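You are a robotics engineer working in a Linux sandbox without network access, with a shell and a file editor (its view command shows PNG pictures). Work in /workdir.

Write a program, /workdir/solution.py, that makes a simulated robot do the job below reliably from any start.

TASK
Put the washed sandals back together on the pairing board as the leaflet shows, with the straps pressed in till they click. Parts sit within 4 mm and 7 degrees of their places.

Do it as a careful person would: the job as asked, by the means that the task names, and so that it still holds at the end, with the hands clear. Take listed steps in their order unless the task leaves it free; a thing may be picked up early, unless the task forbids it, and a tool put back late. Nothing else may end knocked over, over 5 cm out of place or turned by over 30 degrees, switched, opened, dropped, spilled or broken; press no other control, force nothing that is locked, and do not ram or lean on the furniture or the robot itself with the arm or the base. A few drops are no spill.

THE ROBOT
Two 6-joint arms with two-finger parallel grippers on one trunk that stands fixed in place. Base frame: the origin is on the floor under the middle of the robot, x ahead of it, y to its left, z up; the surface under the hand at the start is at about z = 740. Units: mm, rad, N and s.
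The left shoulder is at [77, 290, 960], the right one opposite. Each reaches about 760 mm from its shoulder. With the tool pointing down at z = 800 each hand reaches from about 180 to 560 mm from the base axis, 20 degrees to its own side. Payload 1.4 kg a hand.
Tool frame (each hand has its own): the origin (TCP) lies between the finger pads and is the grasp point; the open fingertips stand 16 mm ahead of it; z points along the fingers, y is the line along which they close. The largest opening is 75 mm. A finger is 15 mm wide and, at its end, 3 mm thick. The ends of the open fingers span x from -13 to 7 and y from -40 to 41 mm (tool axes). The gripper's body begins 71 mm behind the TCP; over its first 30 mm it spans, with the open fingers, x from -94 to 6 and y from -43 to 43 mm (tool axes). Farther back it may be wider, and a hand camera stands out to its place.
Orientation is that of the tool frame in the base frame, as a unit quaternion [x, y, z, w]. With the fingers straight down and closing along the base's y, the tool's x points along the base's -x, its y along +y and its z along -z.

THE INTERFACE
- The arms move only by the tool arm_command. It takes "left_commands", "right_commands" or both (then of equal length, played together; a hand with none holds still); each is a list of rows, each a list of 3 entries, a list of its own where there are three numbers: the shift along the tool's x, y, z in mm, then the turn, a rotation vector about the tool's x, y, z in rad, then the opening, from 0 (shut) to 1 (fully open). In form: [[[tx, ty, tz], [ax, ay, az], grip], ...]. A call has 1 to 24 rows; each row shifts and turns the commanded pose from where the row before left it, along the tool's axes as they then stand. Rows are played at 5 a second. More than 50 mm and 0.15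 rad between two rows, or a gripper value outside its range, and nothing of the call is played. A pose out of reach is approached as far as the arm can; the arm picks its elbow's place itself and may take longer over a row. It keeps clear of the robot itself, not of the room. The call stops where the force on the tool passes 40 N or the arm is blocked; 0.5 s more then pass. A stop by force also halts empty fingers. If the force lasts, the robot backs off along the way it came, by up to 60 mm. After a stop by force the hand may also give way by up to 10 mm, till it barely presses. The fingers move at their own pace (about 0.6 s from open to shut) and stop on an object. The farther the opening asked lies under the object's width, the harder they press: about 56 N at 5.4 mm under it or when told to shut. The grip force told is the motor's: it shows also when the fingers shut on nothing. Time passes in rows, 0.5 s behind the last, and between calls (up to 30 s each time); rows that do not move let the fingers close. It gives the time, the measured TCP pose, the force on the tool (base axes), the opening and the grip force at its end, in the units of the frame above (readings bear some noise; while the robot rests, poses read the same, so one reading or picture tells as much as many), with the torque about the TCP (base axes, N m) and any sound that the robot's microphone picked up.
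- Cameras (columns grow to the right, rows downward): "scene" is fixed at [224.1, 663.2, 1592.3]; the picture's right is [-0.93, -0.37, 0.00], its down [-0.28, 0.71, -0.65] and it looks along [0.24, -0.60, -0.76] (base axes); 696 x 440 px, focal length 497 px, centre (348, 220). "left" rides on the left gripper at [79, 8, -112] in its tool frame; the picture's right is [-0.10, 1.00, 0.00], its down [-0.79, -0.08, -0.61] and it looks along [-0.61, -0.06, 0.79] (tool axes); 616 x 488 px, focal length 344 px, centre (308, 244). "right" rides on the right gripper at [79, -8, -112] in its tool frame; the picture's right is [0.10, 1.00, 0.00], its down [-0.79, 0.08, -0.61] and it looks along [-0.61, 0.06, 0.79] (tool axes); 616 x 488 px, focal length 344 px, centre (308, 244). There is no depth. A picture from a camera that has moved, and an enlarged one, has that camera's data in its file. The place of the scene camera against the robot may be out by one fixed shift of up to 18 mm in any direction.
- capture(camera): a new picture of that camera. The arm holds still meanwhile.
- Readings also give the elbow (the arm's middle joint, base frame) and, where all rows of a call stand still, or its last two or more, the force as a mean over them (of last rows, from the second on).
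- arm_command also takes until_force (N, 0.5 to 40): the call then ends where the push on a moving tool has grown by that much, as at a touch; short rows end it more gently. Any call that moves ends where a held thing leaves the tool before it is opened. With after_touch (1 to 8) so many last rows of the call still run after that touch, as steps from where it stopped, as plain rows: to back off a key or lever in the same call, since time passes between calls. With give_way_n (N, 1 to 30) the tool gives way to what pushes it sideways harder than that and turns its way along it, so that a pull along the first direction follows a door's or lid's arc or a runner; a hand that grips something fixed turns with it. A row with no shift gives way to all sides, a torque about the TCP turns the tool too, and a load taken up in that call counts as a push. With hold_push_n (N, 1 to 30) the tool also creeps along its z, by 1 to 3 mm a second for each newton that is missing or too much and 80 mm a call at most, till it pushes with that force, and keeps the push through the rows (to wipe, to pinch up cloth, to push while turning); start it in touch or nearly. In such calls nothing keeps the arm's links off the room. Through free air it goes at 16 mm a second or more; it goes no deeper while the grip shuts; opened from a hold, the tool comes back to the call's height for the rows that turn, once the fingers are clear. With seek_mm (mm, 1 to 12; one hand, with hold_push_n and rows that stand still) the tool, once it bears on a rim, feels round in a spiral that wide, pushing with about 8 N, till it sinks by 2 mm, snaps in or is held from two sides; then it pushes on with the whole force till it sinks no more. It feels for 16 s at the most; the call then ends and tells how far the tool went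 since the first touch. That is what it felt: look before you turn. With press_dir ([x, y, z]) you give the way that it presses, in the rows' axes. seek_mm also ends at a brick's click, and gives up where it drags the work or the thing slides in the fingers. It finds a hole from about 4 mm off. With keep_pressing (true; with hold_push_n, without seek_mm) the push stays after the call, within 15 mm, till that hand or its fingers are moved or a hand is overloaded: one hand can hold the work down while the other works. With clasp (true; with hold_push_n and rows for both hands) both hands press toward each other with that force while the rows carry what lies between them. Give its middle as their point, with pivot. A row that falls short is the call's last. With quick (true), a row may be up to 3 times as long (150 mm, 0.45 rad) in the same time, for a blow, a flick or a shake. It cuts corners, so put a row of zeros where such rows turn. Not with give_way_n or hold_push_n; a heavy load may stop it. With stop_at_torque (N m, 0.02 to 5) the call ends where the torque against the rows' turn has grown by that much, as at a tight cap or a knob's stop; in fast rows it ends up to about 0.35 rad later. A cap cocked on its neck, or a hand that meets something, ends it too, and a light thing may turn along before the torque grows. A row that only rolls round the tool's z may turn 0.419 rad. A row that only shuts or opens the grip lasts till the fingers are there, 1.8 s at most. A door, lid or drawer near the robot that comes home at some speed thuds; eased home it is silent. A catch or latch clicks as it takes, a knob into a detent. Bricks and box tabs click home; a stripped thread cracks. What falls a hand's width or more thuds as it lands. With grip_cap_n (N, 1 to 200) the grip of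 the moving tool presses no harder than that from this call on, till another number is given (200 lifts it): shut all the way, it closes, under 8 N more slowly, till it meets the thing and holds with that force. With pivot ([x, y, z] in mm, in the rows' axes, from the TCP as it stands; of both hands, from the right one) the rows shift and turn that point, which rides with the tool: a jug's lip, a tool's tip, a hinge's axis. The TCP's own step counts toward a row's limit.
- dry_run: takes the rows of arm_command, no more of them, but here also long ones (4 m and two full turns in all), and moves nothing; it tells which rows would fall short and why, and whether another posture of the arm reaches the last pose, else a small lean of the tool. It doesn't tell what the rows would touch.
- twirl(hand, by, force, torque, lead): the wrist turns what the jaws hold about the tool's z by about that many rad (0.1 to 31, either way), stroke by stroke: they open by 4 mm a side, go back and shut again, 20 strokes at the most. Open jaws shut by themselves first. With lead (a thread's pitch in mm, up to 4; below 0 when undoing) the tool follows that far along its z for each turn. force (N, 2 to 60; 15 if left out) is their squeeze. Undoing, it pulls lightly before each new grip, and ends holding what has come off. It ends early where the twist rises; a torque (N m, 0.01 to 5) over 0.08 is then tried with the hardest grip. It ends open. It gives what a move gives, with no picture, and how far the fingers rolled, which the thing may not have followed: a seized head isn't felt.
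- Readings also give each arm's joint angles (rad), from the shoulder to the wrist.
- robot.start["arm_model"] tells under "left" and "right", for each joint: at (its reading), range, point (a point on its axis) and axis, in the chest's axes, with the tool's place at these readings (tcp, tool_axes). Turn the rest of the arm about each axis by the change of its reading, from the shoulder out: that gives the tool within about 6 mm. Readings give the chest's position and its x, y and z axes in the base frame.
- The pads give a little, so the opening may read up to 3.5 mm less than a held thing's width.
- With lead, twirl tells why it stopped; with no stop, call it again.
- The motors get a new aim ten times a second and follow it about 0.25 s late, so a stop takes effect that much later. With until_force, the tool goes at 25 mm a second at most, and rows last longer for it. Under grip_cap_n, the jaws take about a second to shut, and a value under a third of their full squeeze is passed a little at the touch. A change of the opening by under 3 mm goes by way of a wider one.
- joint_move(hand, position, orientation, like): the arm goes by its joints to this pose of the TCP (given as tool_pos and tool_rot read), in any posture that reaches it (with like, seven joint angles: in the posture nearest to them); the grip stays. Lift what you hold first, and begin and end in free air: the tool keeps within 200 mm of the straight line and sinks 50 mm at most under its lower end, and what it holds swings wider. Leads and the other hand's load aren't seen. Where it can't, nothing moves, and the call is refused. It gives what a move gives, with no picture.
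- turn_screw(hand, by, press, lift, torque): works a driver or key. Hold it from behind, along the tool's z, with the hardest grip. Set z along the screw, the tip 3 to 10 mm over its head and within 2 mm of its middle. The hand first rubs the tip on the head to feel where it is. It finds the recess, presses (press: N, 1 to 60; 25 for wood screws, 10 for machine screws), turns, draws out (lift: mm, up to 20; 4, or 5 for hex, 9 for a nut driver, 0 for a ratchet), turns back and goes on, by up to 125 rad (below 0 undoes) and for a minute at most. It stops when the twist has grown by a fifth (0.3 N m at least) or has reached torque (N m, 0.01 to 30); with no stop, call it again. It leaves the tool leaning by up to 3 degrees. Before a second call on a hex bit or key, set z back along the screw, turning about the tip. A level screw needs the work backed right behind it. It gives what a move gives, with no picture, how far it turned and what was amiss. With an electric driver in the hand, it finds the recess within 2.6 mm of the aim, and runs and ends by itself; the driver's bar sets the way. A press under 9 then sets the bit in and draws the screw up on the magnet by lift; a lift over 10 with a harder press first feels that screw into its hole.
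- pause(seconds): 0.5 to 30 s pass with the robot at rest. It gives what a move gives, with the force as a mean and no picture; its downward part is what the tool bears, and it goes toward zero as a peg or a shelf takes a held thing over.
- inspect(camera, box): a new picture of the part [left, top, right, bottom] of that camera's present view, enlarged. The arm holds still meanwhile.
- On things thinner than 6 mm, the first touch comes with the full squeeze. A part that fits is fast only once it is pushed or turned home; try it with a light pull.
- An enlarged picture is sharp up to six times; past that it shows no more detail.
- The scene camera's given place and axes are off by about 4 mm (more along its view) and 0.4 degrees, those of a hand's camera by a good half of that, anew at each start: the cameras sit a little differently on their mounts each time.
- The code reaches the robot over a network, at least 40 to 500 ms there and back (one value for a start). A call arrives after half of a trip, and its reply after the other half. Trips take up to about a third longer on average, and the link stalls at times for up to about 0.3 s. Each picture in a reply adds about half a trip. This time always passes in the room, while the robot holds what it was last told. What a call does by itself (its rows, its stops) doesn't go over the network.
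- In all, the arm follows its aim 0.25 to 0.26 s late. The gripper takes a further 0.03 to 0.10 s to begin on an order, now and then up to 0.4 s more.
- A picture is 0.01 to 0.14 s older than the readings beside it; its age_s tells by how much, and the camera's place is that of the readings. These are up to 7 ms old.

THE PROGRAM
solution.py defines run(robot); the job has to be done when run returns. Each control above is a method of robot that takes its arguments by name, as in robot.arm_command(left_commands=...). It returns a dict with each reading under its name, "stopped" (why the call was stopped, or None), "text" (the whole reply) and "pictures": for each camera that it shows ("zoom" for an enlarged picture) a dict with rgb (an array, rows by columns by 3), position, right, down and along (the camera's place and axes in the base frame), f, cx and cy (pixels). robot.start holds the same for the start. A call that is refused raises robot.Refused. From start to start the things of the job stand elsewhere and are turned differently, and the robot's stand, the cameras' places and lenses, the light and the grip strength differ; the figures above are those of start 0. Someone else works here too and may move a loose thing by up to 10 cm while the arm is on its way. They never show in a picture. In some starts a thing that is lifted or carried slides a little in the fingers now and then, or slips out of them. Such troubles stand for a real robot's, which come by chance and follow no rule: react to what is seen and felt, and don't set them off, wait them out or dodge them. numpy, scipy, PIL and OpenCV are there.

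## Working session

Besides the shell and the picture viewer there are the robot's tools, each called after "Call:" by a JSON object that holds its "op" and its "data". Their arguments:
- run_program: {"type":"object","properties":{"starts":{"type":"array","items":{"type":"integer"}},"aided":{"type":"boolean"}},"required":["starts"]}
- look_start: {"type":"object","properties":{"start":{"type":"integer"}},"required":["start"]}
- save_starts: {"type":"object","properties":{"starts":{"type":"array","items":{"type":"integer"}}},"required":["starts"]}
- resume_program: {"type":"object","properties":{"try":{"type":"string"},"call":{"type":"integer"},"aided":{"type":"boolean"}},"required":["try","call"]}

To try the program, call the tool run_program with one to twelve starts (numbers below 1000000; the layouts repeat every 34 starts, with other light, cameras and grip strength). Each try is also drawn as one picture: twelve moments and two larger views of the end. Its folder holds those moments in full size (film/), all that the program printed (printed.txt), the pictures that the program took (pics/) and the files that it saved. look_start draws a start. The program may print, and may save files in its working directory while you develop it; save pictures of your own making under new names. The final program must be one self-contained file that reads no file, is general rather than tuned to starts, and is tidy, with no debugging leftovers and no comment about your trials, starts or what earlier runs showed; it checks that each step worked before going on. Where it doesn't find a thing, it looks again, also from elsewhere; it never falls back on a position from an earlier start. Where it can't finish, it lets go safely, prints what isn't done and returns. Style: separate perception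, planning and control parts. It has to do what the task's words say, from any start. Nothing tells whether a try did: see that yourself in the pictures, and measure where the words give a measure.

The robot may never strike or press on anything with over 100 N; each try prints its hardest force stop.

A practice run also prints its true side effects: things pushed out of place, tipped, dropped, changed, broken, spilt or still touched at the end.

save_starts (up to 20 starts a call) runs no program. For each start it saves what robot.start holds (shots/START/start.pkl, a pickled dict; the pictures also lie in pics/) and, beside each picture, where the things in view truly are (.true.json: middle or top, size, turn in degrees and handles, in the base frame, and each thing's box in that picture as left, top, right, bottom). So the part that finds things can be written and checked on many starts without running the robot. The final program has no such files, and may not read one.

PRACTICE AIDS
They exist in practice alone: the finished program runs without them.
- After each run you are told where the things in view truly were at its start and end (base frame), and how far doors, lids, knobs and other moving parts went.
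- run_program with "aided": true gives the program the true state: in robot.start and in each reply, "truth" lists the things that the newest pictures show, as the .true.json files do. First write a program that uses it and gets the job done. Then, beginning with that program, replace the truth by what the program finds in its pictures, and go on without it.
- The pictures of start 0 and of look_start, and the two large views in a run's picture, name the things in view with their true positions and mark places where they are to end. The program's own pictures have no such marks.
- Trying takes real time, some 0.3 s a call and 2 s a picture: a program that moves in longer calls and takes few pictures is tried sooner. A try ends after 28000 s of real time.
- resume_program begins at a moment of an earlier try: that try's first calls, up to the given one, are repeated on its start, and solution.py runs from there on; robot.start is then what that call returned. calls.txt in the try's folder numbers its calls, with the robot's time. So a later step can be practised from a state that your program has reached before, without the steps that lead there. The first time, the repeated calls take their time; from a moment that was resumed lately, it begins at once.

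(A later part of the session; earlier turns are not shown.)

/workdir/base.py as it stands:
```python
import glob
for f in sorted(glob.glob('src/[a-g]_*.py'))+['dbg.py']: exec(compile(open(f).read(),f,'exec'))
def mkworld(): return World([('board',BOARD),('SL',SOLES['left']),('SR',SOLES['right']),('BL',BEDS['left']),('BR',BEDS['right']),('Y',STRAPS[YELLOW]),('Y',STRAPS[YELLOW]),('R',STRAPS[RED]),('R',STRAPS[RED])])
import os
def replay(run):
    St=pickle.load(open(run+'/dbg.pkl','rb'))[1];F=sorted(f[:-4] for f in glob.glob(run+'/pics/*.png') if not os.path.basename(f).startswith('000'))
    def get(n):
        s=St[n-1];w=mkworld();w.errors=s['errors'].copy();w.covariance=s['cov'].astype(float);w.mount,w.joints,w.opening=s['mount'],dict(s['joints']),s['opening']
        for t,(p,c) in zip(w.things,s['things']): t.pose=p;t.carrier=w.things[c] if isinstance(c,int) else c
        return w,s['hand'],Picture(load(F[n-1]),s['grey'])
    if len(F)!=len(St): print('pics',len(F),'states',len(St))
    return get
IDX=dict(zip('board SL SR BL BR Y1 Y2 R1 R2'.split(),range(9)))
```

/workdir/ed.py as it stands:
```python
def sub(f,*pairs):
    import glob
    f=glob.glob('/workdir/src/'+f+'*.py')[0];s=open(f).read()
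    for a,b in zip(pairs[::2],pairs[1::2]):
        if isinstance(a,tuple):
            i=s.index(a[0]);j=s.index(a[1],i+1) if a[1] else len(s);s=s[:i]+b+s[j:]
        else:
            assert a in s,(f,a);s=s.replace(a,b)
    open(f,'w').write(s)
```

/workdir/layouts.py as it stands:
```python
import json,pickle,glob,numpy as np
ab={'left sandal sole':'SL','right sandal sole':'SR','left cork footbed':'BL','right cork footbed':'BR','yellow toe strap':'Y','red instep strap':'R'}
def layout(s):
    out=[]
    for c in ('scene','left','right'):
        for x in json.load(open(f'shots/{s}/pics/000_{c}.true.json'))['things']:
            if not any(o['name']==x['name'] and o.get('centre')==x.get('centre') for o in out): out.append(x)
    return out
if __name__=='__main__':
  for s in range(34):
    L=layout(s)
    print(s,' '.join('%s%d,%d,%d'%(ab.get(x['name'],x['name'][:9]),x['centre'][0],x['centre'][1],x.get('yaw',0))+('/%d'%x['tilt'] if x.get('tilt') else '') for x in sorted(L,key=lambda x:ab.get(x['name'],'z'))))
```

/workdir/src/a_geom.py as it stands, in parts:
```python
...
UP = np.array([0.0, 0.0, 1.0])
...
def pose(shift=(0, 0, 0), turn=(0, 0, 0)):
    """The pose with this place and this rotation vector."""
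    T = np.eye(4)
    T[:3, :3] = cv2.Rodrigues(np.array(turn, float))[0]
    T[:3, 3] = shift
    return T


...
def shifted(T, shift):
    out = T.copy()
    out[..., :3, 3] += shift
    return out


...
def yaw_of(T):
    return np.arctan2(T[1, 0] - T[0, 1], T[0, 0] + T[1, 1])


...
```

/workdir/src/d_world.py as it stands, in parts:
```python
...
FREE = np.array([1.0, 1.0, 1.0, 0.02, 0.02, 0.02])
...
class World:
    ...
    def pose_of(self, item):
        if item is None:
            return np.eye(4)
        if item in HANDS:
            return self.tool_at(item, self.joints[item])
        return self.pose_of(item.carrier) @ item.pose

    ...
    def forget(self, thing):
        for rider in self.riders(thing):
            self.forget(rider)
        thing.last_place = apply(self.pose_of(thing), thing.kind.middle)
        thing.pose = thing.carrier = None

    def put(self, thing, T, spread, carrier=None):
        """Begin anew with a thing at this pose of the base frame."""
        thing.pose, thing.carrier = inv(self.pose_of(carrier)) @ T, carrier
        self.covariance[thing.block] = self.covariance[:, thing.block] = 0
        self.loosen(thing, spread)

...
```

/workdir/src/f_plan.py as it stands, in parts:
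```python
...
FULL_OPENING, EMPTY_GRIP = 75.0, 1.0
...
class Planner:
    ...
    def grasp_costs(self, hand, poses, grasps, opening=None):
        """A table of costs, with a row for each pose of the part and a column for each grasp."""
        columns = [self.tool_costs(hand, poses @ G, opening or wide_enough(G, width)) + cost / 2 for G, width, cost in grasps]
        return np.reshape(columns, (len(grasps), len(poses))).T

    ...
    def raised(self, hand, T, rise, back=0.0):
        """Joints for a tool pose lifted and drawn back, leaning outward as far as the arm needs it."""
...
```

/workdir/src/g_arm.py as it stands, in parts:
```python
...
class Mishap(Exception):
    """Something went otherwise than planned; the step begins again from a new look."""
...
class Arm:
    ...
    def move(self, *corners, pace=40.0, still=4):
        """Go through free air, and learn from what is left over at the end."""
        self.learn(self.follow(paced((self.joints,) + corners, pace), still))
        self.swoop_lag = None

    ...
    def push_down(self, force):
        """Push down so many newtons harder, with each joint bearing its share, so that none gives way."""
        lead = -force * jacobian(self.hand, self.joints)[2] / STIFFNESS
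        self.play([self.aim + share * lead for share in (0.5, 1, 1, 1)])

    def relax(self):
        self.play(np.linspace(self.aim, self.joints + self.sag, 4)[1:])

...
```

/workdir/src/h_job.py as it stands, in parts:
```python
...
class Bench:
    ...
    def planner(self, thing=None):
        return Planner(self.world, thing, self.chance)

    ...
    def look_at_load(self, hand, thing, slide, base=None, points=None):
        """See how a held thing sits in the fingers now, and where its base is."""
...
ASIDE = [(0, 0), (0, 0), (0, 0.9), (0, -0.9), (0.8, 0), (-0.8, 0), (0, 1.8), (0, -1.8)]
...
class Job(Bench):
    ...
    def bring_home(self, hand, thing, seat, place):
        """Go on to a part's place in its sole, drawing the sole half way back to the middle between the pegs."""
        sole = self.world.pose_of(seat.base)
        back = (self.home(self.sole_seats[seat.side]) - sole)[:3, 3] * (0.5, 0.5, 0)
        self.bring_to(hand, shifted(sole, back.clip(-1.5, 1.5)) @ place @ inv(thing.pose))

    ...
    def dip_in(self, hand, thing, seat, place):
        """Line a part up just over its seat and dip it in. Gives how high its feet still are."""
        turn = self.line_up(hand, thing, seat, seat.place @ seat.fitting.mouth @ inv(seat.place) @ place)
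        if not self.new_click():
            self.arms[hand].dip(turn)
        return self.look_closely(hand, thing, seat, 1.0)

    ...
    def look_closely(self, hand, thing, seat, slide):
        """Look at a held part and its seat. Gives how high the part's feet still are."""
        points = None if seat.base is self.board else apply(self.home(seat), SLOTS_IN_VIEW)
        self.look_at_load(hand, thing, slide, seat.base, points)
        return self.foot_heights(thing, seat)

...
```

```bash
cd /workdir && cat src/g_arm.py src/d_world.py
```

```text
# ======================================================================================
# Control: one soft arm. Each joint trails its aim by its friction, so the aims lead by
# that much; how much is learnt from every move.
# ======================================================================================

STIFFNESS = np.array([80.0, 80.0, 80.0, 10.0, 10.0, 10.0]) * 1000
JOINT_LEVERS = np.array([480.0, 480.0, 350.0, 270.0, 250.0, 250.0])
SHOULDER = np.eye(6)[1]
# The way each joint last moves in a swoop, and how far it comes.
SWOOP_SENSE = np.array([-1.0, 1.0, 1.0, -1.0, 1.0, -1.0])
SWOOP_RUN = np.array([0.018, 0.042, 0.036, 0.03, 0.028, 0.028])


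class Mishap(Exception):
    """Something went otherwise than planned; the step begins again from a new look."""


def paced(corners, pace):
    """Joint angles row by row through these corners, at up to `pace` mm a row, easing in and out."""
    corners = np.array(corners)
    marks = np.concatenate([[0], np.cumsum(np.abs(np.diff(corners, axis=0) * JOINT_LEVERS).max(1) + 1e-6)])
    left, step = [0.0], 2.0
    while left[-1] + step < marks[-1]:
        left.append(left[-1] + step)
        step = min(pace, 1.7 * step, 8.0 + 0.45 * (marks[-1] - left[-1]))
    return np.column_stack([np.interp(marks[-1] - np.array(left[::-1]), marks, column) for column in corners.T])


class Arm:
    def __init__(self, robot, world, hand):
        self.robot, self.world, self.hand = robot, world, hand
        self.drag, self.sag = np.array([6.0, 22.0, 20.0, 14.0, 10.0, 9.0]) / 1000, np.zeros(6)
        self.swoop_lag, self.clicks = None, 0
        self.take(robot.start)
        self.aim, self.grip = self.joints, min(1.0, self.opening / FULL_OPENING)

    def take(self, reply):
        """Keep a reply's readings. The tool's place is read more finely than the joints and sharpens them."""
        joints = joints_from_reading(self.hand, reply[self.hand + "_joint angles"])
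        moves = jacobian(self.hand, joints)[:3]
        gap = reply[self.hand + "_tool_pos"] - tool_pose(self.hand, joints)[:3, 3]
        self.joints = joints + moves.T @ np.linalg.solve(moves @ moves.T + 200.0 ** 2 * np.eye(3), gap)
        self.opening, self.reply = reply[self.hand + "_gripper_width"], reply
        self.world.note_reading(self.hand, self.joints, self.opening)
        heard = " ".join(line for line in reply.get("text", "").splitlines() if line.startswith("heard"))
        self.clicks += ("snap" in heard) - ("pop" in heard)

    def reset_aim(self):
        """Make the aim known again, at the place where the arm is."""
        T = tool_pose(self.hand, self.joints)
        self.aim = self.joints
        try:
            self.take(self.robot.joint_move(hand=self.hand, position=T[:3, 3].tolist(),
                                            orientation=Rotation.from_matrix(T[:3, :3]).as_quat().tolist(),
                                            like=list(self.reply[self.hand + "_joint angles"])))
        except self.robot.Refused:
            pass

    def play(self, aims):
        """Send these aims, a row each or more."""
        rows = []
        for aim in aims:
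            whole = inv(tool_pose(self.hand, self.aim)) @ tool_pose(self.hand, aim)
            parts = 1 + int(max(norm(whole[:3, 3]) / 46, norm(turn_of(whole)) / 0.14))
            poses = [tool_pose(self.hand, q) for q in np.linspace(self.aim, aim, parts + 1)]
            steps = [inv(a) @ b for a, b in zip(poses, poses[1:])]
            rows += [[step[:3, 3].tolist(), turn_of(step).tolist(), self.grip] for step in steps]
            self.aim = aim
        for first in range(0, len(rows), 24):
            try:
                self.take(self.robot.arm_command(**{self.hand + "_commands": rows[first:first + 24]}))
                trouble = self.reply["stopped"]
            except self.robot.Refused as refusal:
                trouble = str(refusal)
            if trouble:
                self.reset_aim()
                raise Mishap(f"the {self.hand} arm did not get there: {trouble}")

    def follow(self, path, still=5):
        """Make the readings follow a path, row by row, and come to rest."""
        aims, last, sense, run = [self.aim], self.joints, np.zeros(6), np.zeros(6)
        for joints in path:
            step = joints - last
            moving = (np.abs(step) > 0.001) | (step * sense > 0)
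            run = np.where(moving, np.abs(step) + run * (step * sense > 0), run)
            sense, last = np.where(moving, np.sign(step), sense), np.where(moving, joints, last)
            aims.append(np.where(moving, joints + self.sag + sense * self.drag, aims[-1]).clip(JOINT_LOW, JOINT_HIGH))
        self.play(aims[1:] + aims[-1:] * still)
        return sense * (run > 0.012)

    def move(self, *corners, pace=40.0, still=4):
        """Go through free air, and learn from what is left over at the end."""
        self.learn(self.follow(paced((self.joints,) + corners, pace), still))
        self.swoop_lag = None

    def learn(self, sense):
        surprise = np.clip(self.aim - self.joints - self.sag - sense * self.drag, -0.02, 0.02) * np.abs(sense)
        self.sag += 0.25 * surprise
        self.drag = np.clip(self.drag + 0.2 * sense * surprise, 0, 0.05)

    def swoop(self, goal):
        """Lift the hand and bring it to these joints, the shoulder last.

        The joints stick and jump in small moves, but this one gesture leaves them short by the same amount each
        time, so that it can be allowed for.
        """
        first = self.swoop_lag is None
        lag = self.sag + SWOOP_SENSE * self.drag if first else self.swoop_lag
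        aim, back = goal + lag, -SWOOP_SENSE * (SWOOP_RUN + 2 * self.drag)
        up, aside = back * SHOULDER, back * (1 - SHOULDER)
        lifted = self.aim + SHOULDER * np.minimum(aim + up - self.aim, 0)
        rows = 2 + int(np.abs((aim + back - lifted) * JOINT_LEVERS).max() / 25)
        aims = [(self.aim + lifted) / 2, *np.linspace(lifted, aim + back, rows + 1)]
        aims += [aim + up + share * aside for share in (1, 0.5, 0.17, 0, 0)]
        aims += [aim + share * up for share in (0.5, 0.3, 0.15, 0, 0, 0)]
        self.play(np.clip(aims, JOINT_LOW, JOINT_HIGH))
        self.swoop_lag = lag + (1.0 if first else 0.6) * (self.aim - self.joints - lag)

    def dip(self, turn):
        """After a swoop, go on down by the shoulder alone."""
        self.play([self.aim + share * turn * SHOULDER for share in (0.4, 0.7, 1, 1, 1)])

    def push_down(self, force):
        """Push down so many newtons harder, with each joint bearing its share, so that none gives way."""
        lead = -force * jacobian(self.hand, self.joints)[2] / STIFFNESS
        self.play([self.aim + share * lead for share in (0.5, 1, 1, 1)])

    def relax(self):
        self.play(np.linspace(self.aim, self.joints + self.sag, 4)[1:])

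    def set_fingers(self, opening, rows=1):
        self.grip = float(np.clip(opening / FULL_OPENING, 0, 1))
        self.play([self.aim] * rows)


# ======================================================================================
# Perception: where everything is. One Kalman filter holds the things' poses and what the
# joint readings are out by, which is partly lasting and partly changes with the posture.
# ======================================================================================

LASTING_ERROR, CHANGING_ERROR = 0.03, 0.005
FIT_ERROR = np.array([0.15, 0.15, 0.15, 0.002, 0.002, 0.002])
RESTING = np.array([1.0, 1.0, 0.0, 0.0, 0.0, 0.012])
FREE = np.array([1.0, 1.0, 1.0, 0.02, 0.02, 0.02])


def carried(T):
    """What a small shift and turn of a frame do to the frame that lies at T in it."""
    out = np.zeros((6, 6))
    out[:3, :3] = out[3:, 3:] = T[:3, :3].T
    out[:3, 3:] = T[:3, :3].T @ np.cross(T[:3, 3], np.eye(3))
    return out


class Thing:
    """A thing of the job. Its pose counts from its carrier: a hand, another thing or, with none, the base."""

    def __init__(self, name, kind, block):
        self.name, self.kind, self.block = name, kind, block
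        self.pose, self.carrier, self.last_place = None, None, None


class World:
    def __init__(self, kinds):
        self.arm_block = {"left": slice(0, 12), "right": slice(12, 24)}
        self.things = [Thing(name, kind, slice(24 + 6 * i, 30 + 6 * i)) for i, (name, kind) in enumerate(kinds)]
        self.errors = np.zeros(24)
        spreads = np.tile(np.repeat([LASTING_ERROR, CHANGING_ERROR], 6), 2)
        self.covariance = np.diag(np.pad(spreads, (0, 6 * len(kinds))) ** 2)
        self.mount = {hand: camera_mount(hand) for hand in HANDS}
        self.joints, self.opening = {}, {}

    def note_reading(self, hand, joints, opening):
        way = norm(joints - self.joints.get(hand, joints))
        kept = np.exp(-way / 0.8) * (1 - 0.15 * min(1.0, way / 0.01))
        rows = np.arange(24)[self.arm_block[hand]][6:]
        self.errors[rows] *= kept
        self.covariance[rows] *= kept
        self.covariance[:, rows] *= kept
        self.covariance[rows, rows] += (1 - kept ** 2) * CHANGING_ERROR ** 2
        self.joints[hand], self.opening[hand] = joints, opening

    def joint_errors(self, hand):
        return self.errors[self.arm_block[hand]].reshape(2, 6).sum(0)

    def joints_for(self, hand, T):
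        """The readings at which the tool truly has this pose."""
        return solve_joints(hand, T)[0] - self.joint_errors(hand)

    def tool_at(self, hand, joints):
        return tool_pose(hand, joints + self.joint_errors(hand))

    def pose_of(self, item):
        if item is None:
            return np.eye(4)
        if item in HANDS:
            return self.tool_at(item, self.joints[item])
        return self.pose_of(item.carrier) @ item.pose

    def camera(self, hand):
        return self.pose_of(hand) @ self.mount[hand]

    def known(self):
        return [thing for thing in self.things if thing.pose is not None]

    def riders(self, item):
        return [thing for thing in self.known() if thing.carrier == item]

    def heights(self, points, without=()):
        """How high the table or the known things stand under each point."""
        from_above = inv(pose(1e5 * UP, (np.pi, 0, 0)))
        seen = apply(from_above, points)
        bodies = [(thing.kind.shape, from_above @ self.pose_of(thing)) for thing in self.known() if thing not in without]
        return np.maximum(1e5 - cast(seen / seen[:, 2:], bodies)[0], TABLE_Z)

    def forget(self, thing):
        for rider in self.riders(thing):
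            self.forget(rider)
        thing.last_place = apply(self.pose_of(thing), thing.kind.middle)
        thing.pose = thing.carrier = None

    def put(self, thing, T, spread, carrier=None):
        """Begin anew with a thing at this pose of the base frame."""
        thing.pose, thing.carrier = inv(self.pose_of(carrier)) @ T, carrier
        self.covariance[thing.block] = self.covariance[:, thing.block] = 0
        self.loosen(thing, spread)

    def loosen(self, thing, spread):
        """Allow for a shift and turn of this size along the base's axes."""
        axes = np.kron(np.eye(2), self.pose_of(thing)[:3, :3])
        self.covariance[thing.block, thing.block] += axes.T @ np.diag(np.square(spread)) @ axes

    def slopes(self, item, T):
        """How a pose that rides on a thing or a hand changes with the filter's state."""
        out = np.zeros((6, len(self.covariance)))
        while item is not None and item not in HANDS:
            out[:, item.block] = carried(inv(self.pose_of(item)) @ T)
            item = item.carrier
        if item is not None:
            moves = jacobian(item, self.joints[item] + self.joint_errors(item), T[:3, 3])
            out[:, self.arm_block[item]] = np.tile(np.kron(np.eye(2), T[:3, :3].T) @ moves, 2)
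        return out

    def bodies(self, hand, without=()):
        """The known things and both grippers, as this hand's camera has them."""
        to_camera = inv(self.camera(hand))
        items = [(thing.kind.shape, thing) for thing in self.known() if thing not in without]
        items += [(gripper_shape(self.opening[h]), h) for h in HANDS]
        return [(shape, to_camera @ self.pose_of(item)) for shape, item in items]

    def fit(self, hand, picture, thing, start=None):
        """Lay a thing's shape onto a picture, searching as far as its place is in doubt."""
        T = self.pose_of(thing)
        guess = inv(self.camera(hand)) @ T
        slopes = self.slopes(thing, T) - self.slopes(hand, T)
        doubt = slopes @ self.covariance @ slopes.T + np.diag(FIT_ERROR ** 2)
        spreads = np.sqrt(np.diag(doubt))
        wide = 3 * (spreads[:3].max() + 40 * spreads[3:].max()) * picture.f / norm(guess[:3, 3])
        reaches = [reach for reach in (60, 30, 14) if reach < 2 * wide] + [7, 4, 4]
        fit = Fit(picture, [(thing.kind.shape, np.eye(4))], guess, doubt, self.bodies(hand, [thing]), reaches, start)
        fit.guess, fit.slopes, fit.doubt = guess, slopes, doubt
        return fit

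    def learn(self, fit):
        pull = fit.sharpness @ offset_of(inv(fit.guess) @ fit.pose) + fit.pull
        gain = self.covariance @ fit.slopes.T @ np.linalg.inv(np.eye(6) + fit.sharpness @ fit.doubt)
        step = gain @ pull
        self.covariance -= gain @ fit.sharpness @ fit.slopes @ self.covariance
        self.covariance = (self.covariance + self.covariance.T) / 2
        self.errors += step[:24]
        for thing in self.known():
            thing.pose = thing.pose @ pose(*step[thing.block].reshape(2, 3))

    def observe(self, hand, picture, thing, least_share=0.62):
        """Learn from a picture where a thing is. False if it is not about where it should be."""
        fit = self.fit(hand, picture, thing)
        moved = offset_of(inv(fit.guess) @ fit.pose)
        good = fit.count >= 16 and fit.share > (0.45 if np.all(np.abs(moved) < 1.5 * FREE) else least_share)
        if good:
            self.learn(fit)
        return good

    def find_mount(self, hand, picture):
        """Find how the camera sits on its hand, from the fingers in its picture."""
        to_tool = carried(inv(camera_mount(hand)))
        doubt = to_tool @ np.diag([1.8, 1.8, 3.2, 0.003, 0.003, 0.003]) ** 2 @ to_tool.T
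        fit = Fit(picture, [(gripper_shape(self.opening[hand]), np.eye(4))], inv(camera_mount(hand)), doubt, [], (20, 8, 4))
        if fit.share > 0.4:
            self.mount[hand] = inv(fit.pose)
```

```bash
cd /workdir && cat src/e_find.py; cat src/x_debug.py; cat L; cat mk.sh
```

```text
# ======================================================================================
# Perception: finding things whose place is not known, by their colour and outline.
# ======================================================================================

BETWEEN_PADS = np.array([0.0, 0.0, 6.0])


def sketch(picture, bodies):
    """A rough drawing of bodies, the later over the earlier: each pixel's hue and which body it shows."""
    canvas = np.zeros((*picture.size[::-1], 2), np.uint8)
    for index, (shape, T) in enumerate(bodies):
        faces = apply(T, shape.faces)
        front = np.flatnonzero((np.sum(shape.normals @ T[:3, :3].T * faces[:, 0], 1) < 0) & (faces[..., 2].min(1) > 10))
        front = front[np.argsort(-norm(faces[front].mean(1)))]
        for corners, paint in zip(np.round(picture.pixels(faces[front]) * 8).astype(np.int32), shape.paints[front]):
            cv2.fillConvexPoly(canvas, corners, (int(HUE[paint]), index + 1), shift=3)
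    return canvas[..., 0], canvas[..., 1].astype(int) - 1


def grown(mask, by):
    return cv2.dilate(mask.astype(np.uint8), np.ones((2 * by + 1, 2 * by + 1), np.uint8)) > 0


class Search:
    """Looks through one picture for things that have gone from their place, and for those that are missing."""

    def __init__(self, world, hand, picture):
        self.world, self.hand, self.picture = world, hand, picture

    def in_sight(self, thing):
        """The share of a thing that the picture should show."""
        known = self.world.known()
        hues, which = sketch(self.picture, self.world.bodies(self.hand))
        own = [index for index, other in enumerate(known) if thing in (other, other.carrier)]
        return self.area(np.isin(which, own).sum(), self.world.pose_of(thing)[:3, 3]) / thing.kind.area

    def check_known(self, things, loose):
        """Learn from the things in sight. A loose one that isn't where it should be is missing from now on."""
        for thing in things:
            share = 0.0 if thing.pose is None else self.in_sight(thing)
            if share > 0.35 and not self.world.observe(self.hand, self.picture, thing) and share > 0.6 and thing in loose:
                self.world.forget(thing)

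    def find_load(self, thing, slide):
        """See how a held thing sits in the fingers: about as before, unless it fits clearly better slid or swung."""
        world, held = self.world, thing.pose
        world.loosen(thing, slide * FREE)
        fit = world.fit(self.hand, self.picture, thing)
        best = (fit.share * (fit.count >= 16), fit, held, world.covariance.copy())
        for swing in (0.0, 0.2, -0.2, 0.45, -0.45, 0.75, -0.75):
            if best[0] > (0.9 if swing == 0 else 0.66):
                break
            swung = pose(BETWEEN_PADS, (0, swing, 0)) @ shifted(held, -BETWEEN_PADS)
            world.put(thing, world.pose_of(self.hand) @ swung, 5 * FREE, self.hand)
            fit = world.fit(self.hand, self.picture, thing)
            score = fit.share * (fit.count >= 16) - (0.07 if swing == 0 else 0.15)
            if score > best[0] and fit.share > (0.72 if best[0] > 0.3 else 0.6):
                best = (score, fit, swung, world.covariance.copy())
        score, fit, thing.pose, world.covariance = best
        if score < 0.3:
            thing.pose = held
            return False
        world.learn(fit)
        return True

    def find_missing(self):
        board = self.world.things[0]
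        if board.pose is None:
            self.find_one([board])
        if board.pose is not None:
            for hue in (BLUE, YELLOW, RED, CORK):
                while self.find_one([thing for thing in self.world.things if thing.pose is None and thing.kind.hue == hue]):
                    pass

    def area(self, count, point):
        """The size in square mm of so many pixels at this point."""
        seen = apply(inv(self.world.camera(self.hand)), point)
        return count * seen[2] ** 3 / norm(seen) / self.picture.f ** 2

    def point_at(self, pixel, height):
        camera = self.world.camera(self.hand)
        ray = camera[:3, :3] @ self.picture.rays(pixel)
        return camera[:3, 3] + ray * (height - camera[2, 3]) / min(ray[2], -0.01)

    def on_the_bench(self, point):
        board = self.world.things[0]
        if board.pose is None:
            return 300 < point[0] < 720 and abs(point[1]) < 330
        x, y = point[:2] - board.pose[:2, 3]
        return TABLE_EDGE - 40 < x < LEAFLET_FOOT + (200 if abs(y) > LANE[0] - 30 else 40) and abs(y) < NEIGHBOURS + 80

    def find_one(self, things):
        if not things:
            return False
        kind = things[0].kind
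        hues, which = sketch(self.picture, self.world.bodies(self.hand))
        hidden = grown((which >= len(self.world.known())) | (hues == kind.hue), 4)
        clues = np.where(hidden, 0, 2 * likeness(kind.hue, self.picture.rgb) - 1).astype(np.float32)
        coloured = cv2.morphologyEx((clues > 0).astype(np.uint8), cv2.MORPH_OPEN, np.ones((4, 4) if kind.flat else (2, 2)))
        _, _, stats, middles = cv2.connectedComponentsWithStats(coloured)
        patches = [(count, self.point_at(middle, TABLE_Z + kind.height / 2)) for count, middle in zip(stats[1:, 4], middles[1:])]
        patches = [(self.area(count, point), point) for count, point in patches if self.on_the_bench(point)]
        for area, point in sorted(patches, key=lambda patch: -patch[0])[:4]:
            if area > 0.2 * kind.area and self.identify(things, point, clues):
                return True
        return False

    def slide(self, kind, T, clues):
        """Slide a guess to where its outline covers the most of its colour: that area, and the pose there."""
        drawn = sketch(self.picture, [(kind.shape, inv(self.world.camera(self.hand)) @ T)])[0] == kind.hue
        left, top, width, height = cv2.boundingRect(drawn.astype(np.uint8))
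        if width * height == 0:
            return 0.0, T
        reach = int(0.45 * max(width, height)) + 4
        window = np.pad(clues, reach)[top:top + height + 2 * reach, left:left + width + 2 * reach]
        scores = cv2.matchTemplate(window, drawn[top:top + height, left:left + width].astype(np.float32), cv2.TM_CCORR)
        _, best, _, place = cv2.minMaxLoc(scores)
        middle = apply(T, kind.middle)
        pixel = self.picture.pixels(apply(inv(self.world.camera(self.hand)), middle))
        return self.area(best, middle), shifted(T, self.point_at(pixel + place - reach, middle[2]) - middle)

    def identify(self, things, point, clues):
        """Try each of the things in every turn about this point, and keep the one whose edges the picture shows.

        A part that is partly hidden cannot be told from its mirror image; only its place is noted, for a better look.
        """
        if not things[0].kind.flat:
            width = 1 + 2 * round(2.0 / self.area(1, point) ** 0.5)
            clues = cv2.dilate(clues, np.ones((width, width)))
        guesses = []
        for thing in {thing.kind: thing for thing in things[::-1]}.values():
            for rest in thing.kind.rests:
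                T = shifted(rest, (*(point - apply(rest, thing.kind.middle))[:2], TABLE_Z))
                guesses.append((*self.slide(thing.kind, T, clues), thing))
        guesses.sort(key=lambda guess: -guess[0])
        upright, lying = ([guess for guess in guesses if (tilt_of(guess[1]) > 0.8) == fallen] for fallen in (False, True))
        trials = []
        for area, T, thing in upright[:3] + lying[:3] if lying else upright[:5]:
            if area > 0.25 * thing.kind.area:
                T = self.slide(thing.kind, T, clues)[1]
                for T, spread in self.ways_to_lie(thing, T):
                    fit = self.try_out(thing, T, spread)
                    thing.pose = None
                    if fit.count >= 14 and self.could_lie(thing.kind, self.world.camera(self.hand) @ fit.pose):
                        trials.append((fit.share * area ** 0.5 - 1.5 * (spread[2] > 0), fit, thing, T, spread))
        if not trials:
            return False
        _, fit, thing, T, spread = max(trials, key=lambda trial: trial[0])
        if fit.share < 0.72:
            return False
        fit = self.try_out(thing, T, spread)
        if thing.kind is not BOARD and self.uncovered(thing.kind, fit.pose) < (0.8 if thing.kind.flat else 0.6):
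            self.world.forget(thing)
            return False
        self.world.learn(fit)
        return True

    def uncovered(self, kind, T):
        """The share of a part, at this pose from the camera, that is in the picture and not behind a hand."""
        pixels = self.picture.pixels(apply(T, kind.underside))
        hands = self.world.bodies(self.hand, self.world.things)
        return np.mean(self.picture.holds(pixels) & (cast(self.picture.rays(pixels), hands)[3] < 0))

    def ways_to_lie(self, thing, T):
        """Flat on the table; tilted, if another thing is that near; or nearer to the camera, on top of others."""
        yield T, 8 * RESTING
        if self.clearances(thing.kind, T, 14.0)[0] < -3:
            yield T, np.array([10, 10, 12, 0.15, 0.15, 0.1])
        middle = apply(T, thing.kind.middle)
        ray = self.world.camera(self.hand)[:3, 3] - middle
        for rise in (10, 20, 30, 40):
            settled = self.settled(thing.kind, shifted(T, ray * rise / max(ray[2], 50)))
            if abs(apply(settled, thing.kind.middle)[2] - middle[2] - rise) < 7:
                yield settled, np.array([8, 8, 6, 0.12, 0.12, 0.1])

    def settled(self, kind, T):
        """The pose in which a level part comes to rest on what is under it."""
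        points, middle = apply(T, kind.underside), apply(T, kind.middle)
        plane = np.column_stack([np.ones(len(points)), (points - middle)[:, :2]])
        rise, *slope = linprog([1, 0, 0], -plane, points[:, 2] - self.world.heights(points),
                               bounds=[(None, None), (-0.7, 0.7), (-0.7, 0.7)]).x
        return pose(middle + rise * UP, np.arctan([slope[1], -slope[0], 0])) @ shifted(T, -middle)

    def clearances(self, kind, T, doubt):
        """The least and the most room that there may be under a part whose place is this much in doubt."""
        points = apply(T, kind.underside)
        around = points + level(oblong(0, 0, doubt, doubt), 0)[:, None]
        gaps = points[:, 2] - self.world.heights(around.reshape(-1, 3)).reshape(4, -1)
        return gaps.min(), gaps.max(0).min()

    def could_lie(self, kind, T):
        """False for a pose in the air, in another thing or in the leaflet, whose pictures look like parts."""
        if kind is BOARD:
            return True
        x, y, _ = apply(T, kind.middle) - self.world.things[0].pose[:3, 3]
        least, most = self.clearances(kind, T, 16.0)
        return least < 14 and most > -14 and (x < LEAFLET_FOOT or abs(y) > LANE[0])

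    def try_out(self, thing, T, spread):
        self.world.put(thing, T, spread)
        return self.world.fit(self.hand, self.picture, thing)




import time as _time, pickle as _pickle, traceback as _tb
from PIL import Image as _Image
np.set_printoptions(precision=1,suppress=True,linewidth=200)
_S=dict(n=0,clock=0,pic=None,fits=[],job=None,t0=_time.time(),calls=0,shots=[])
_F=open('log.txt','w')
def log(*a): print('%4d'%_S['clock'],*a,file=_F,flush=True)
def deg(v): return (offset_of(v) if np.ndim(v)==2 else v)*[1,1,1,57.3,57.3,57.3]
def _flush():
    pic=_S['pic']
    if pic is None: return
    im=np.ascontiguousarray(np.clip(pic.rgb*175,0,255).astype(np.uint8));text='%d'%_S['n']
    for n,f in _S['fits']:
        text+=' %s %.2f'%(n,f.share)
        o=getattr(f,'_outline',None)
        if o is None: continue
        for p in pic.pixels(apply(f.pose,o.points)): cv2.circle(im,tuple(np.round(p*16).astype(int).tolist()),12,(0,255,0) if f.share>.6 else (255,0,255),-1,cv2.LINE_AA,4)
    cv2.putText(im,text,(3,14),0,0.5,(255,255,255),3);cv2.putText(im,text,(3,14),0,0.5,(0,0,0),1)
    _S['shots'].append(cv2.imencode('.jpg',im[...,::-1],[cv2.IMWRITE_JPEG_QUALITY,80])[1]);_S['pic']=None;_S['fits']=[]
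def short(t): return ['board','SL','SR','BL','BR','Y1','Y2','R1','R2'][(t.block.start-24)//6]
def wrapm(cls,name):
    def deco(fn):
        old=getattr(cls,name)
        setattr(cls,name,lambda s,*a,**k:fn(old,s,*a,**k))
    return deco
@wrapm(Outline,'__init__')
def _(old,s,*a,**k): old(s,*a,**k);_S['outline']=s
@wrapm(Fit,'__init__')
def _(old,s,*a,**k): old(s,*a,**k);s._outline=_S['outline']
@wrapm(Arm,'take')
def _(old,s,r):
    _S['clock']=r['clock'];old(s,r)
    x=[l for l in r['text'].split('\n') if l and not l.startswith(('left_','right_','chest','clock','left joints','right joints','stops so far'))]
    if (x or r['stopped']) and r['clock']>0: log('TOLD',s.hand,r['stopped'],x)
class _Spy:
    def __init__(s,r): s.r=r;s.last={}
    def __getattr__(s,n):
        f=getattr(s.r,n)
        if n not in ('capture','inspect'): return f
        def g(**k):
            r=f(**k)
            if 'heard' in r['text']: log('TOLD in picture',r['text'])
            _S.setdefault('truth',{})[_S['n']+1]=r.get('truth')
            return r
        return g
@wrapm(Bench,'picture')
def _(old,s,hand,*a,**k):
    _flush();p=old(s,hand,*a,**k);_S['pic']=p;_S['n']+=1;w=s.world
    _S.setdefault('states',[]).append(dict(hand=hand,grey=p.grey,f=p.f,c=p.centre,errors=w.errors.copy(),cov=w.covariance.astype(np.float32),mount=dict(w.mount),joints=dict(w.joints),opening=dict(w.opening),things=[(t.pose,t.carrier if t.carrier is None or t.carrier in HANDS else w.things.index(t.carrier)) for t in w.things]))
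    return p
@wrapm(World,'fit')
def _(old,s,hand,pic,t,*a,**k): f=old(s,hand,pic,t,*a,**k);_S['last']=f;return f
@wrapm(World,'observe')
def _(old,s,hand,pic,t,*a,**k):
    ok=old(s,hand,pic,t,*a,**k);f=_S['last'];_S['fits'].append((short(t),f))
    log('      p%d'%_S['n'],hand[0],short(t),'%.2f/%d'%(f.share,f.count),deg(inv(f.guess)@f.pose),'' if ok else 'UNSEEN');return ok
@wrapm(Search,'identify')
def _(old,s,things,*a):
    ok=old(s,things,*a)
    for t in things:
        if t.pose is not None: _S['fits'].append((short(t),_S['last']));log('   p%d found'%_S['n'],short(t),apply(t.pose,t.kind.middle),'yaw %.0f tilt %.0f share %.2f'%(np.degrees(yaw_of(t.pose)),np.degrees(tilt_of(t.pose)),_S['last'].share))
    return ok
@wrapm(Search,'find_load')
def _(old,s,t,*a):
    was=t.pose;_S['learnt']=None;ok=old(s,t,*a);f=_S['learnt'] or _S['last'];_S['fits'].append((short(t),f));d=deg(inv(was)@t.pose)
    log('      p%d'%_S['n'] if ok and abs(d).max()<3 else '  SLID p%d'%_S['n'],'load',short(t),'%.2f/%d'%(f.share,f.count),d,'' if ok else 'UNSEEN');return ok
@wrapm(World,'learn')
def _(old,s,f): _S['learnt']=f;old(s,f)
@wrapm(World,'forget')
def _(old,s,t): log('    forget',short(t),_tb.extract_stack()[-3].name);old(s,t)
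@wrapm(Bench,'pick')
def _(old,s,t,p):
    M=t.pose@p.grasp
    log('PICK',short(t),p.hand,'cost %.1f final %d'%(p.cost,p.final),'at %.0f'%p.grasp[0,3],'lean %.0f cant %.0f tw %.0f'%(np.degrees(np.arctan2(-M[2,0],-M[2,2])),np.degrees(np.arcsin(M[2,1])),np.degrees(yaw_of(p.twist))),'from %.0f,%.0f,%.0f'%(*t.pose[:2,3],np.degrees(yaw_of(t.pose))),'to %.0f,%.0f,%.0f'%(*p.goal[:2,3],np.degrees(yaw_of(p.goal))))
    n=_S['n'];old(s,t,p);log('  in hand',min([deg(w@inv(p.twist)@p.grasp@t.pose) for w in t.kind.twins],key=lambda e:norm(e[3:])),'width',s.arms[p.hand].opening,'reaches',_S['n']-n-2)
@wrapm(Job,'look_closely')
def _(old,s,h,t,seat,*a):
    z=old(s,h,t,seat,*a);who=_tb.extract_stack()[-3].name;_S['seq']=_S.get('seq','')+('s' if who=='line_up' else 'D')
    log('    p%d'%_S['n'],who,deg(s.misfit(t,s.home(seat))),'feet %.1f..%.1f'%(z.min(),z.max()));return z
@wrapm(Job,'bring_to')
def _(old,s,*a): _S['seq']+='b';old(s,*a)
@wrapm(Job,'centre_sandal')
def _(old,s,h,seat): _S['seq']+='/';old(s,h,seat);log('  centred',deg(s.misfit(seat.part,s.home(seat))))
@wrapm(Arm,'push_down')
def _(old,s,f): _S['seq']+='P';old(s,f)
@wrapm(Job,'sits')
def _(old,s,t,seat):
    r=old(s,t,seat)
    if _tb.extract_stack()[-3].name=='doubtful': log('    sits' if r else '  SITS NOT',short(t),deg(s.misfit(t,s.home(seat))))
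    return r
@wrapm(Job,'put_in')
def _(old,s,h,t,seat):
    _S['seq']=''
    try: old(s,h,t,seat)
    finally: log('PUT_IN',short(t),seat.part is not None,_S['seq'],deg(s.misfit(t,s.home(seat))) if t.pose is not None and seat.base.pose is not None else '');log('    drag',s.arms[h].drag*1e3,'sag',s.arms[h].sag*1e3)
@wrapm(Job,'check_seats')
def _(old,s): n=_S['n'];old(s);log('CHECK views',_S['n']-n,'empty',[q.name for q in s.seats if q.part is None][:2])
@wrapm(Mishap,'__init__')
def _(old,s,*a): old(s,*a);log('MISHAP p%d'%_S['n'],*a)
_run=run
def run(robot):
    try: _run(_Spy(robot))
    finally:
        _flush();_pickle.dump((_S['shots'],_S.get('states'),_S.get('truth')),open('dbg.pkl','wb'));log('END pics',_S['n'],'real %.0f cpu %.0f'%(_time.time()-_S['t0'],_time.process_time()))
#!/bin/sh
# usage: ./L 019 [level]  level 0: headlines, 1: + in hand, 2: + details
for d in runs/$1*; do echo "== $d"; case ${2:-0} in 0) grep -E '^ *[0-9]+ ([A-Z]|  [A-Z])' $d/log.txt | grep -v "heard: snap'\]$";; 1) grep -E '^ *[0-9]+ {1,3}[A-Za-z]' $d/log.txt;; 2) grep -v '      p' $d/log.txt;; esac | cut -c1-170; done
#!/bin/sh
cd /workdir; cat src/[a-h]_*.py > solution.py
[ -n "$1" ] && cat src/x_debug.py >> solution.py
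[ -n "$2" ] && cat $2 >> solution.py
python3 -m py_compile solution.py
```

```bash
cd /workdir && cat ins.py; for s in 022_35 022_36 022_43 022_49 022_56 022_67 022_42 022_66; do echo $s; grep -E "PUT_IN B|dip_in|lay_footbed|PUT_IN S" runs/$s*/log.txt | awk '/PUT_IN SR|PUT_IN SL/{n++} n>=2{print}' | awk '/PUT_IN B/{m++} {print} m>=2&&/True/{exit}' | grep -v "PUT_IN S" | cut -c6-110; done | head -120
```

```text
import sys,re
r,s=sys.argv[1].split('_');L=open(f'runs/{r}_start{s}/log.txt').read().split('\n');on=0;out=''
for l in L:
    if ' PICK ' in l: on=l.split()[2]==sys.argv[2] and 'final 1' in l
    if not on: continue
    if 'PICK' in l or 'in hand' in l or 'SLID' in l: print(re.sub(' +',' ',l)[:90])
    elif re.search('dip_in|lay_foot|press_s' if len(sys.argv)<4 else 'line_up|dip_in|lay_foot|press_s',l): print(re.sub(' +',' ',l[5:]))
022_35
022_36
022_43
022_49
022_56
022_67
022_42
022_66grep: runs/022_35*/log.txt: No such file or directory
grep: runs/022_36*/log.txt: No such file or directory
grep: runs/022_43*/log.txt: No such file or directory
grep: runs/022_49*/log.txt: No such file or directory
grep: runs/022_56*/log.txt: No such file or directory
grep: runs/022_67*/log.txt: No such file or directory
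grep: runs/022_42*/log.txt: No such file or directory
grep: runs/022_66*/log.txt: No such file or directory
```

```bash
cd /workdir && for s in 022_35 022_36 022_43 022_49 022_56 022_42; do for b in BL BR; do echo "$s $b: $(python3 ins.py $s $b | grep -E 'dip_in|lay_f' | sed -e 's/ p[0-9]* //' -e 's/dip_in/D/' -e 's/lay_footbed/  ->/' | tr '\n' ' ' | sed 's/ D /\n     D /g')"; done; done
```

```text
022_35 BL: D [-1.1 -0.9 2.1 -0.3 -0.8 -0.2] feet 0.8..3.5   -> [-0.7 0.5 0.7 -0.3 -0.1 0.2] feet 0.5..1.0 
022_35 BR: D [-0.9 0.2 4.6 -0.3 -1.5 0.3] feet 2.2..7.0   -> [ 0. -4.7 5.6 -0.5 -0.2 -0.5] feet 5.2..6.0
     D [ 0.6 0.7 1.9 0.3 -1.4 0. ] feet -0.4..4.2   -> [-0.2 -1.9 4.2 -0.2 -0.1 -0.4] feet 4.1..4.4
     D [-0.3 1.2 3.5 0.2 -1.4 0.1] feet 1.3..5.7   -> [-1.3 -0.2 0.9 0.1 0.3 -0.1] feet 0.4..1.4 
022_36 BL: D [ 1.1 -0.9 2.4 -0.2 -1.5 -0.1] feet 0.0..4.9   -> [-0.4 0.2 1.5 -0.7 -0.4 0.9] feet 0.7..2.5 
022_36 BR: D [-0.6 0.8 3.6 1.1 -1.5 0.1] feet 1.2..6.3   -> [ 0.2 -0.5 3.4 -0. -0.3 -0.3] feet 3.0..3.8 
022_43 BL: D [ 0.8 -1. 2.3 -0.2 -1.5 -0.1] feet -0.0..4.7   -> [ 0.7 0.2 1.5 -0.3 -0.1 0.3] feet 1.3..1.7 
022_43 BR: D [ 0.2 1. 2.8 -0.8 -1.3 0.4] feet 0.8..4.7   -> [ 2. -0.2 2.7 -0.2 -0.4 0.4] feet 2.0..3.4 
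022_49 BL: D [-0.2 -1.2 2.6 -0. -1.3 -0.1] feet 0.6..4.7   -> [ 0.1 -1.2 2.1 -0.4 -0.1 -0.1] feet 1.9..2.4 
022_49 BR: D [ 0.3 0.1 2.5 -0.4 -1.6 0.3] feet -0.0..5.0   -> [ 0.2 -1.1 2.7 -0.2 -0.5 -0.4] feet 1.9..3.4 
022_56 BL: D [-0.4 -1.2 2.4 -0.1 -1.2 -0.1] feet 0.5..4.3   -> [-1.3 0.5 1.9 -0.2 0.3 0.2] feet 1.5..2.3 
022_56 BR: D [-1.4 0.4 2.7 -1. -1.2 0.5] feet 0.7..4.5   -> [ 0.4 1. 1.4 -0.5 0.1 0.1] feet 1.1..1.7 
022_42 BL: D [-0.4 -0.2 3.8 -0.1 -1.3 0.1] feet 1.6..5.9   -> [ 2.1 1.1 3.2 0. -1.1 -0.1] feet 1.5..5.0
     D [-0.8 -0.3 3.6 -0.2 -1.2 0.1] feet 1.6..5.6   -> [ 1.5 1.1 3.1 0.1 -0.8 -0.1] feet 1.8..4.3
     D [-0.4 0.8 3.6 0.1 -1.3 0.1] feet 1.5..5.7   -> [ 0.3 1.1 2.7 0.2 -0.1 0.2] feet 2.5..3.0 
022_42 BR: D [-1.1 -0.3 3.3 0.4 -1.1 0.3] feet 1.6..5.1   -> [ 2.2 0.5 3.2 0.3 -0.9 -0.1] feet 1.7..4.7
     D [-0.2 -0.7 3.4 0.1 -1.4 -0. ] feet 1.2..5.7   -> [ 2.3 0.7 3.1 0.3 -1. 0. ] feet 1.5..4.9
     D [-1.1 0.7 3.4 -0.3 -1.2 0.1] feet 1.5..5.2   -> [ 1.6 0.9 3. 0.4 -0.7 0.1] feet 1.9..4.2 
```

```bash
cd /workdir && cp -r src tmp/src_v3 && cat > tmp/e1.py <<'EOF'
from ed import sub
sub('f_', '''        table = np.vstack([self.grasp_costs(hand, here @ pose(turn=twist * UP)[None], grasps, twist and FULL_OPENING)
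                           + 3 * (twist != 0) + 7 * twist ** 2 for twist in twists])
''', '''        cants = np.array([abs((here @ grasp)[2, 1]) for grasp, _, _ in grasps])
        table = np.vstack([self.grasp_costs(hand, here @ pose(turn=twist * UP)[None], grasps, twist and FULL_OPENING)
                           + 3 * (twist != 0) + 7 * twist ** 2 + 150 * abs(twist) * cants ** 2 for twist in twists])
''')
sub('h_', '''        if abs(arm.opening - plan.width) > 4 or arm.opening < EMPTY_GRIP:
            raise Mishap("the fingers did not close on it")
        world.put(thing, thing.pose, FREE, hand)
        self.taken_at[hand] = world.pose_of(hand)
        arm.move(planner.raised(hand, world.pose_of(hand), 25), planner.raised(hand, world.pose_of(hand), 45), pace=15.0)
        self.look_at_load(hand, thing, 2.0)
''', '''        twist = abs(yaw_of(plan.twist))
        if not -4 < arm.opening - plan.width < 4 + 20 * twist or arm.opening < EMPTY_GRIP:
            world.forget(thing)
            raise Mishap("the fingers did not close on it")
        world.put(thing, thing.pose @ plan.twist, FREE + twist * TWISTED, hand)
        self.taken_at[hand] = world.pose_of(hand)
        arm.move(planner.raised(hand, world.pose_of(hand), 25), planner.raised(hand, world.pose_of(hand), 45), pace=15.0)
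        self.look_at_load(hand, thing, 2.0)
''', '''SURVEY_POINTS = [[(430, 80), (380, 340), (560, 360), (690, 300)], [(330, 40), (480, 540), (760, 320), (300, 480)]]
''', '''SURVEY_POINTS = [[(430, 80), (380, 340), (560, 360), (690, 300)], [(330, 40), (480, 540), (760, 320), (300, 480)]]
# The doubt about a part's pose for each radian that the closing fingers have to turn it.
TWISTED = np.array([6.0, 6.0, 2.0, 0.1, 0.1, 0.3])
''', 'PUSHES = (4.0, 3.0, 3.0, 3.0)', 'PUSHES = (4.0, 3.0, 3.0, 3.0, 3.0, 3.0, 3.0)',
'''        for aside in ASIDE:
            if self.dip_in(hand, thing, seat, shifted(place, (*aside, 0))).min() < seat.fitting.depth - 1.8:
                self.bring_home(hand, thing, seat, place)
                self.arms[hand].push_down(2.5)
                if self.look_closely(hand, thing, seat, 0.7).max() < seat.fitting.depth - 0.8:
                    return
                self.arms[hand].relax()
''', '''        def pressed_in():
            self.arms[hand].push_down(3.0)
            return self.look_closely(hand, thing, seat, 0.7).max() < seat.fitting.depth - 0.8

        for aside in ASIDE:
            if self.dip_in(hand, thing, seat, shifted(place, (*aside, 0))).min() < seat.fitting.depth - 1.8:
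                if pressed_in():
                    return
                self.bring_home(hand, thing, seat, place)
                if pressed_in():
                    return
                self.arms[hand].relax()
''')
EOF
PYTHONPATH=. python3 tmp/e1.py && ./mk.sh && time python3 plantest.py "[8,15,22,32,33]" 2>&1 | tail -60 | cut -c1-200
```

```text
8 (560,-100): | SL l6 r0 | SR r0 | BL r5 r0 | BR l6 r0 | Y r3:35/-15 | Y r1:-14/10 | R l18:63/5~45 r1:35/-5 | R r4:14/-22 
15 (510,0): | SL l5 l0 | SR r5 r0 | BL r6 r1 | BR l1 | Y l1:28/5 | Y r1:28/-5 | R l14:63/0~45 l0:21/0 | R r0:21/0 
22 (560,-100): | SL l1 | SR r9 r2 | BL r6 r0 | BR l5 r0 | Y r3:35/-15 | Y r1:-14/10 | R l11:49/0~-36 | R r0:-14/0 
32 (510,-50): | SL l0 | SR r0 | BL r0 | BR l1 | Y l1:35/5 | Y r0:-14/0 | R l17:63/0~45 l0:28/0 | R r2:42/0 
33 (460,50): | SL l0 | SR r0 | BL r1 | BR l0 | Y l0:14/0 | Y r0:28/0 | R l2:21/15 | R r13:56/0~-45 r0:14/0 
real	0m36.244s
user	0m37.382s
sys	0m0.504s
```

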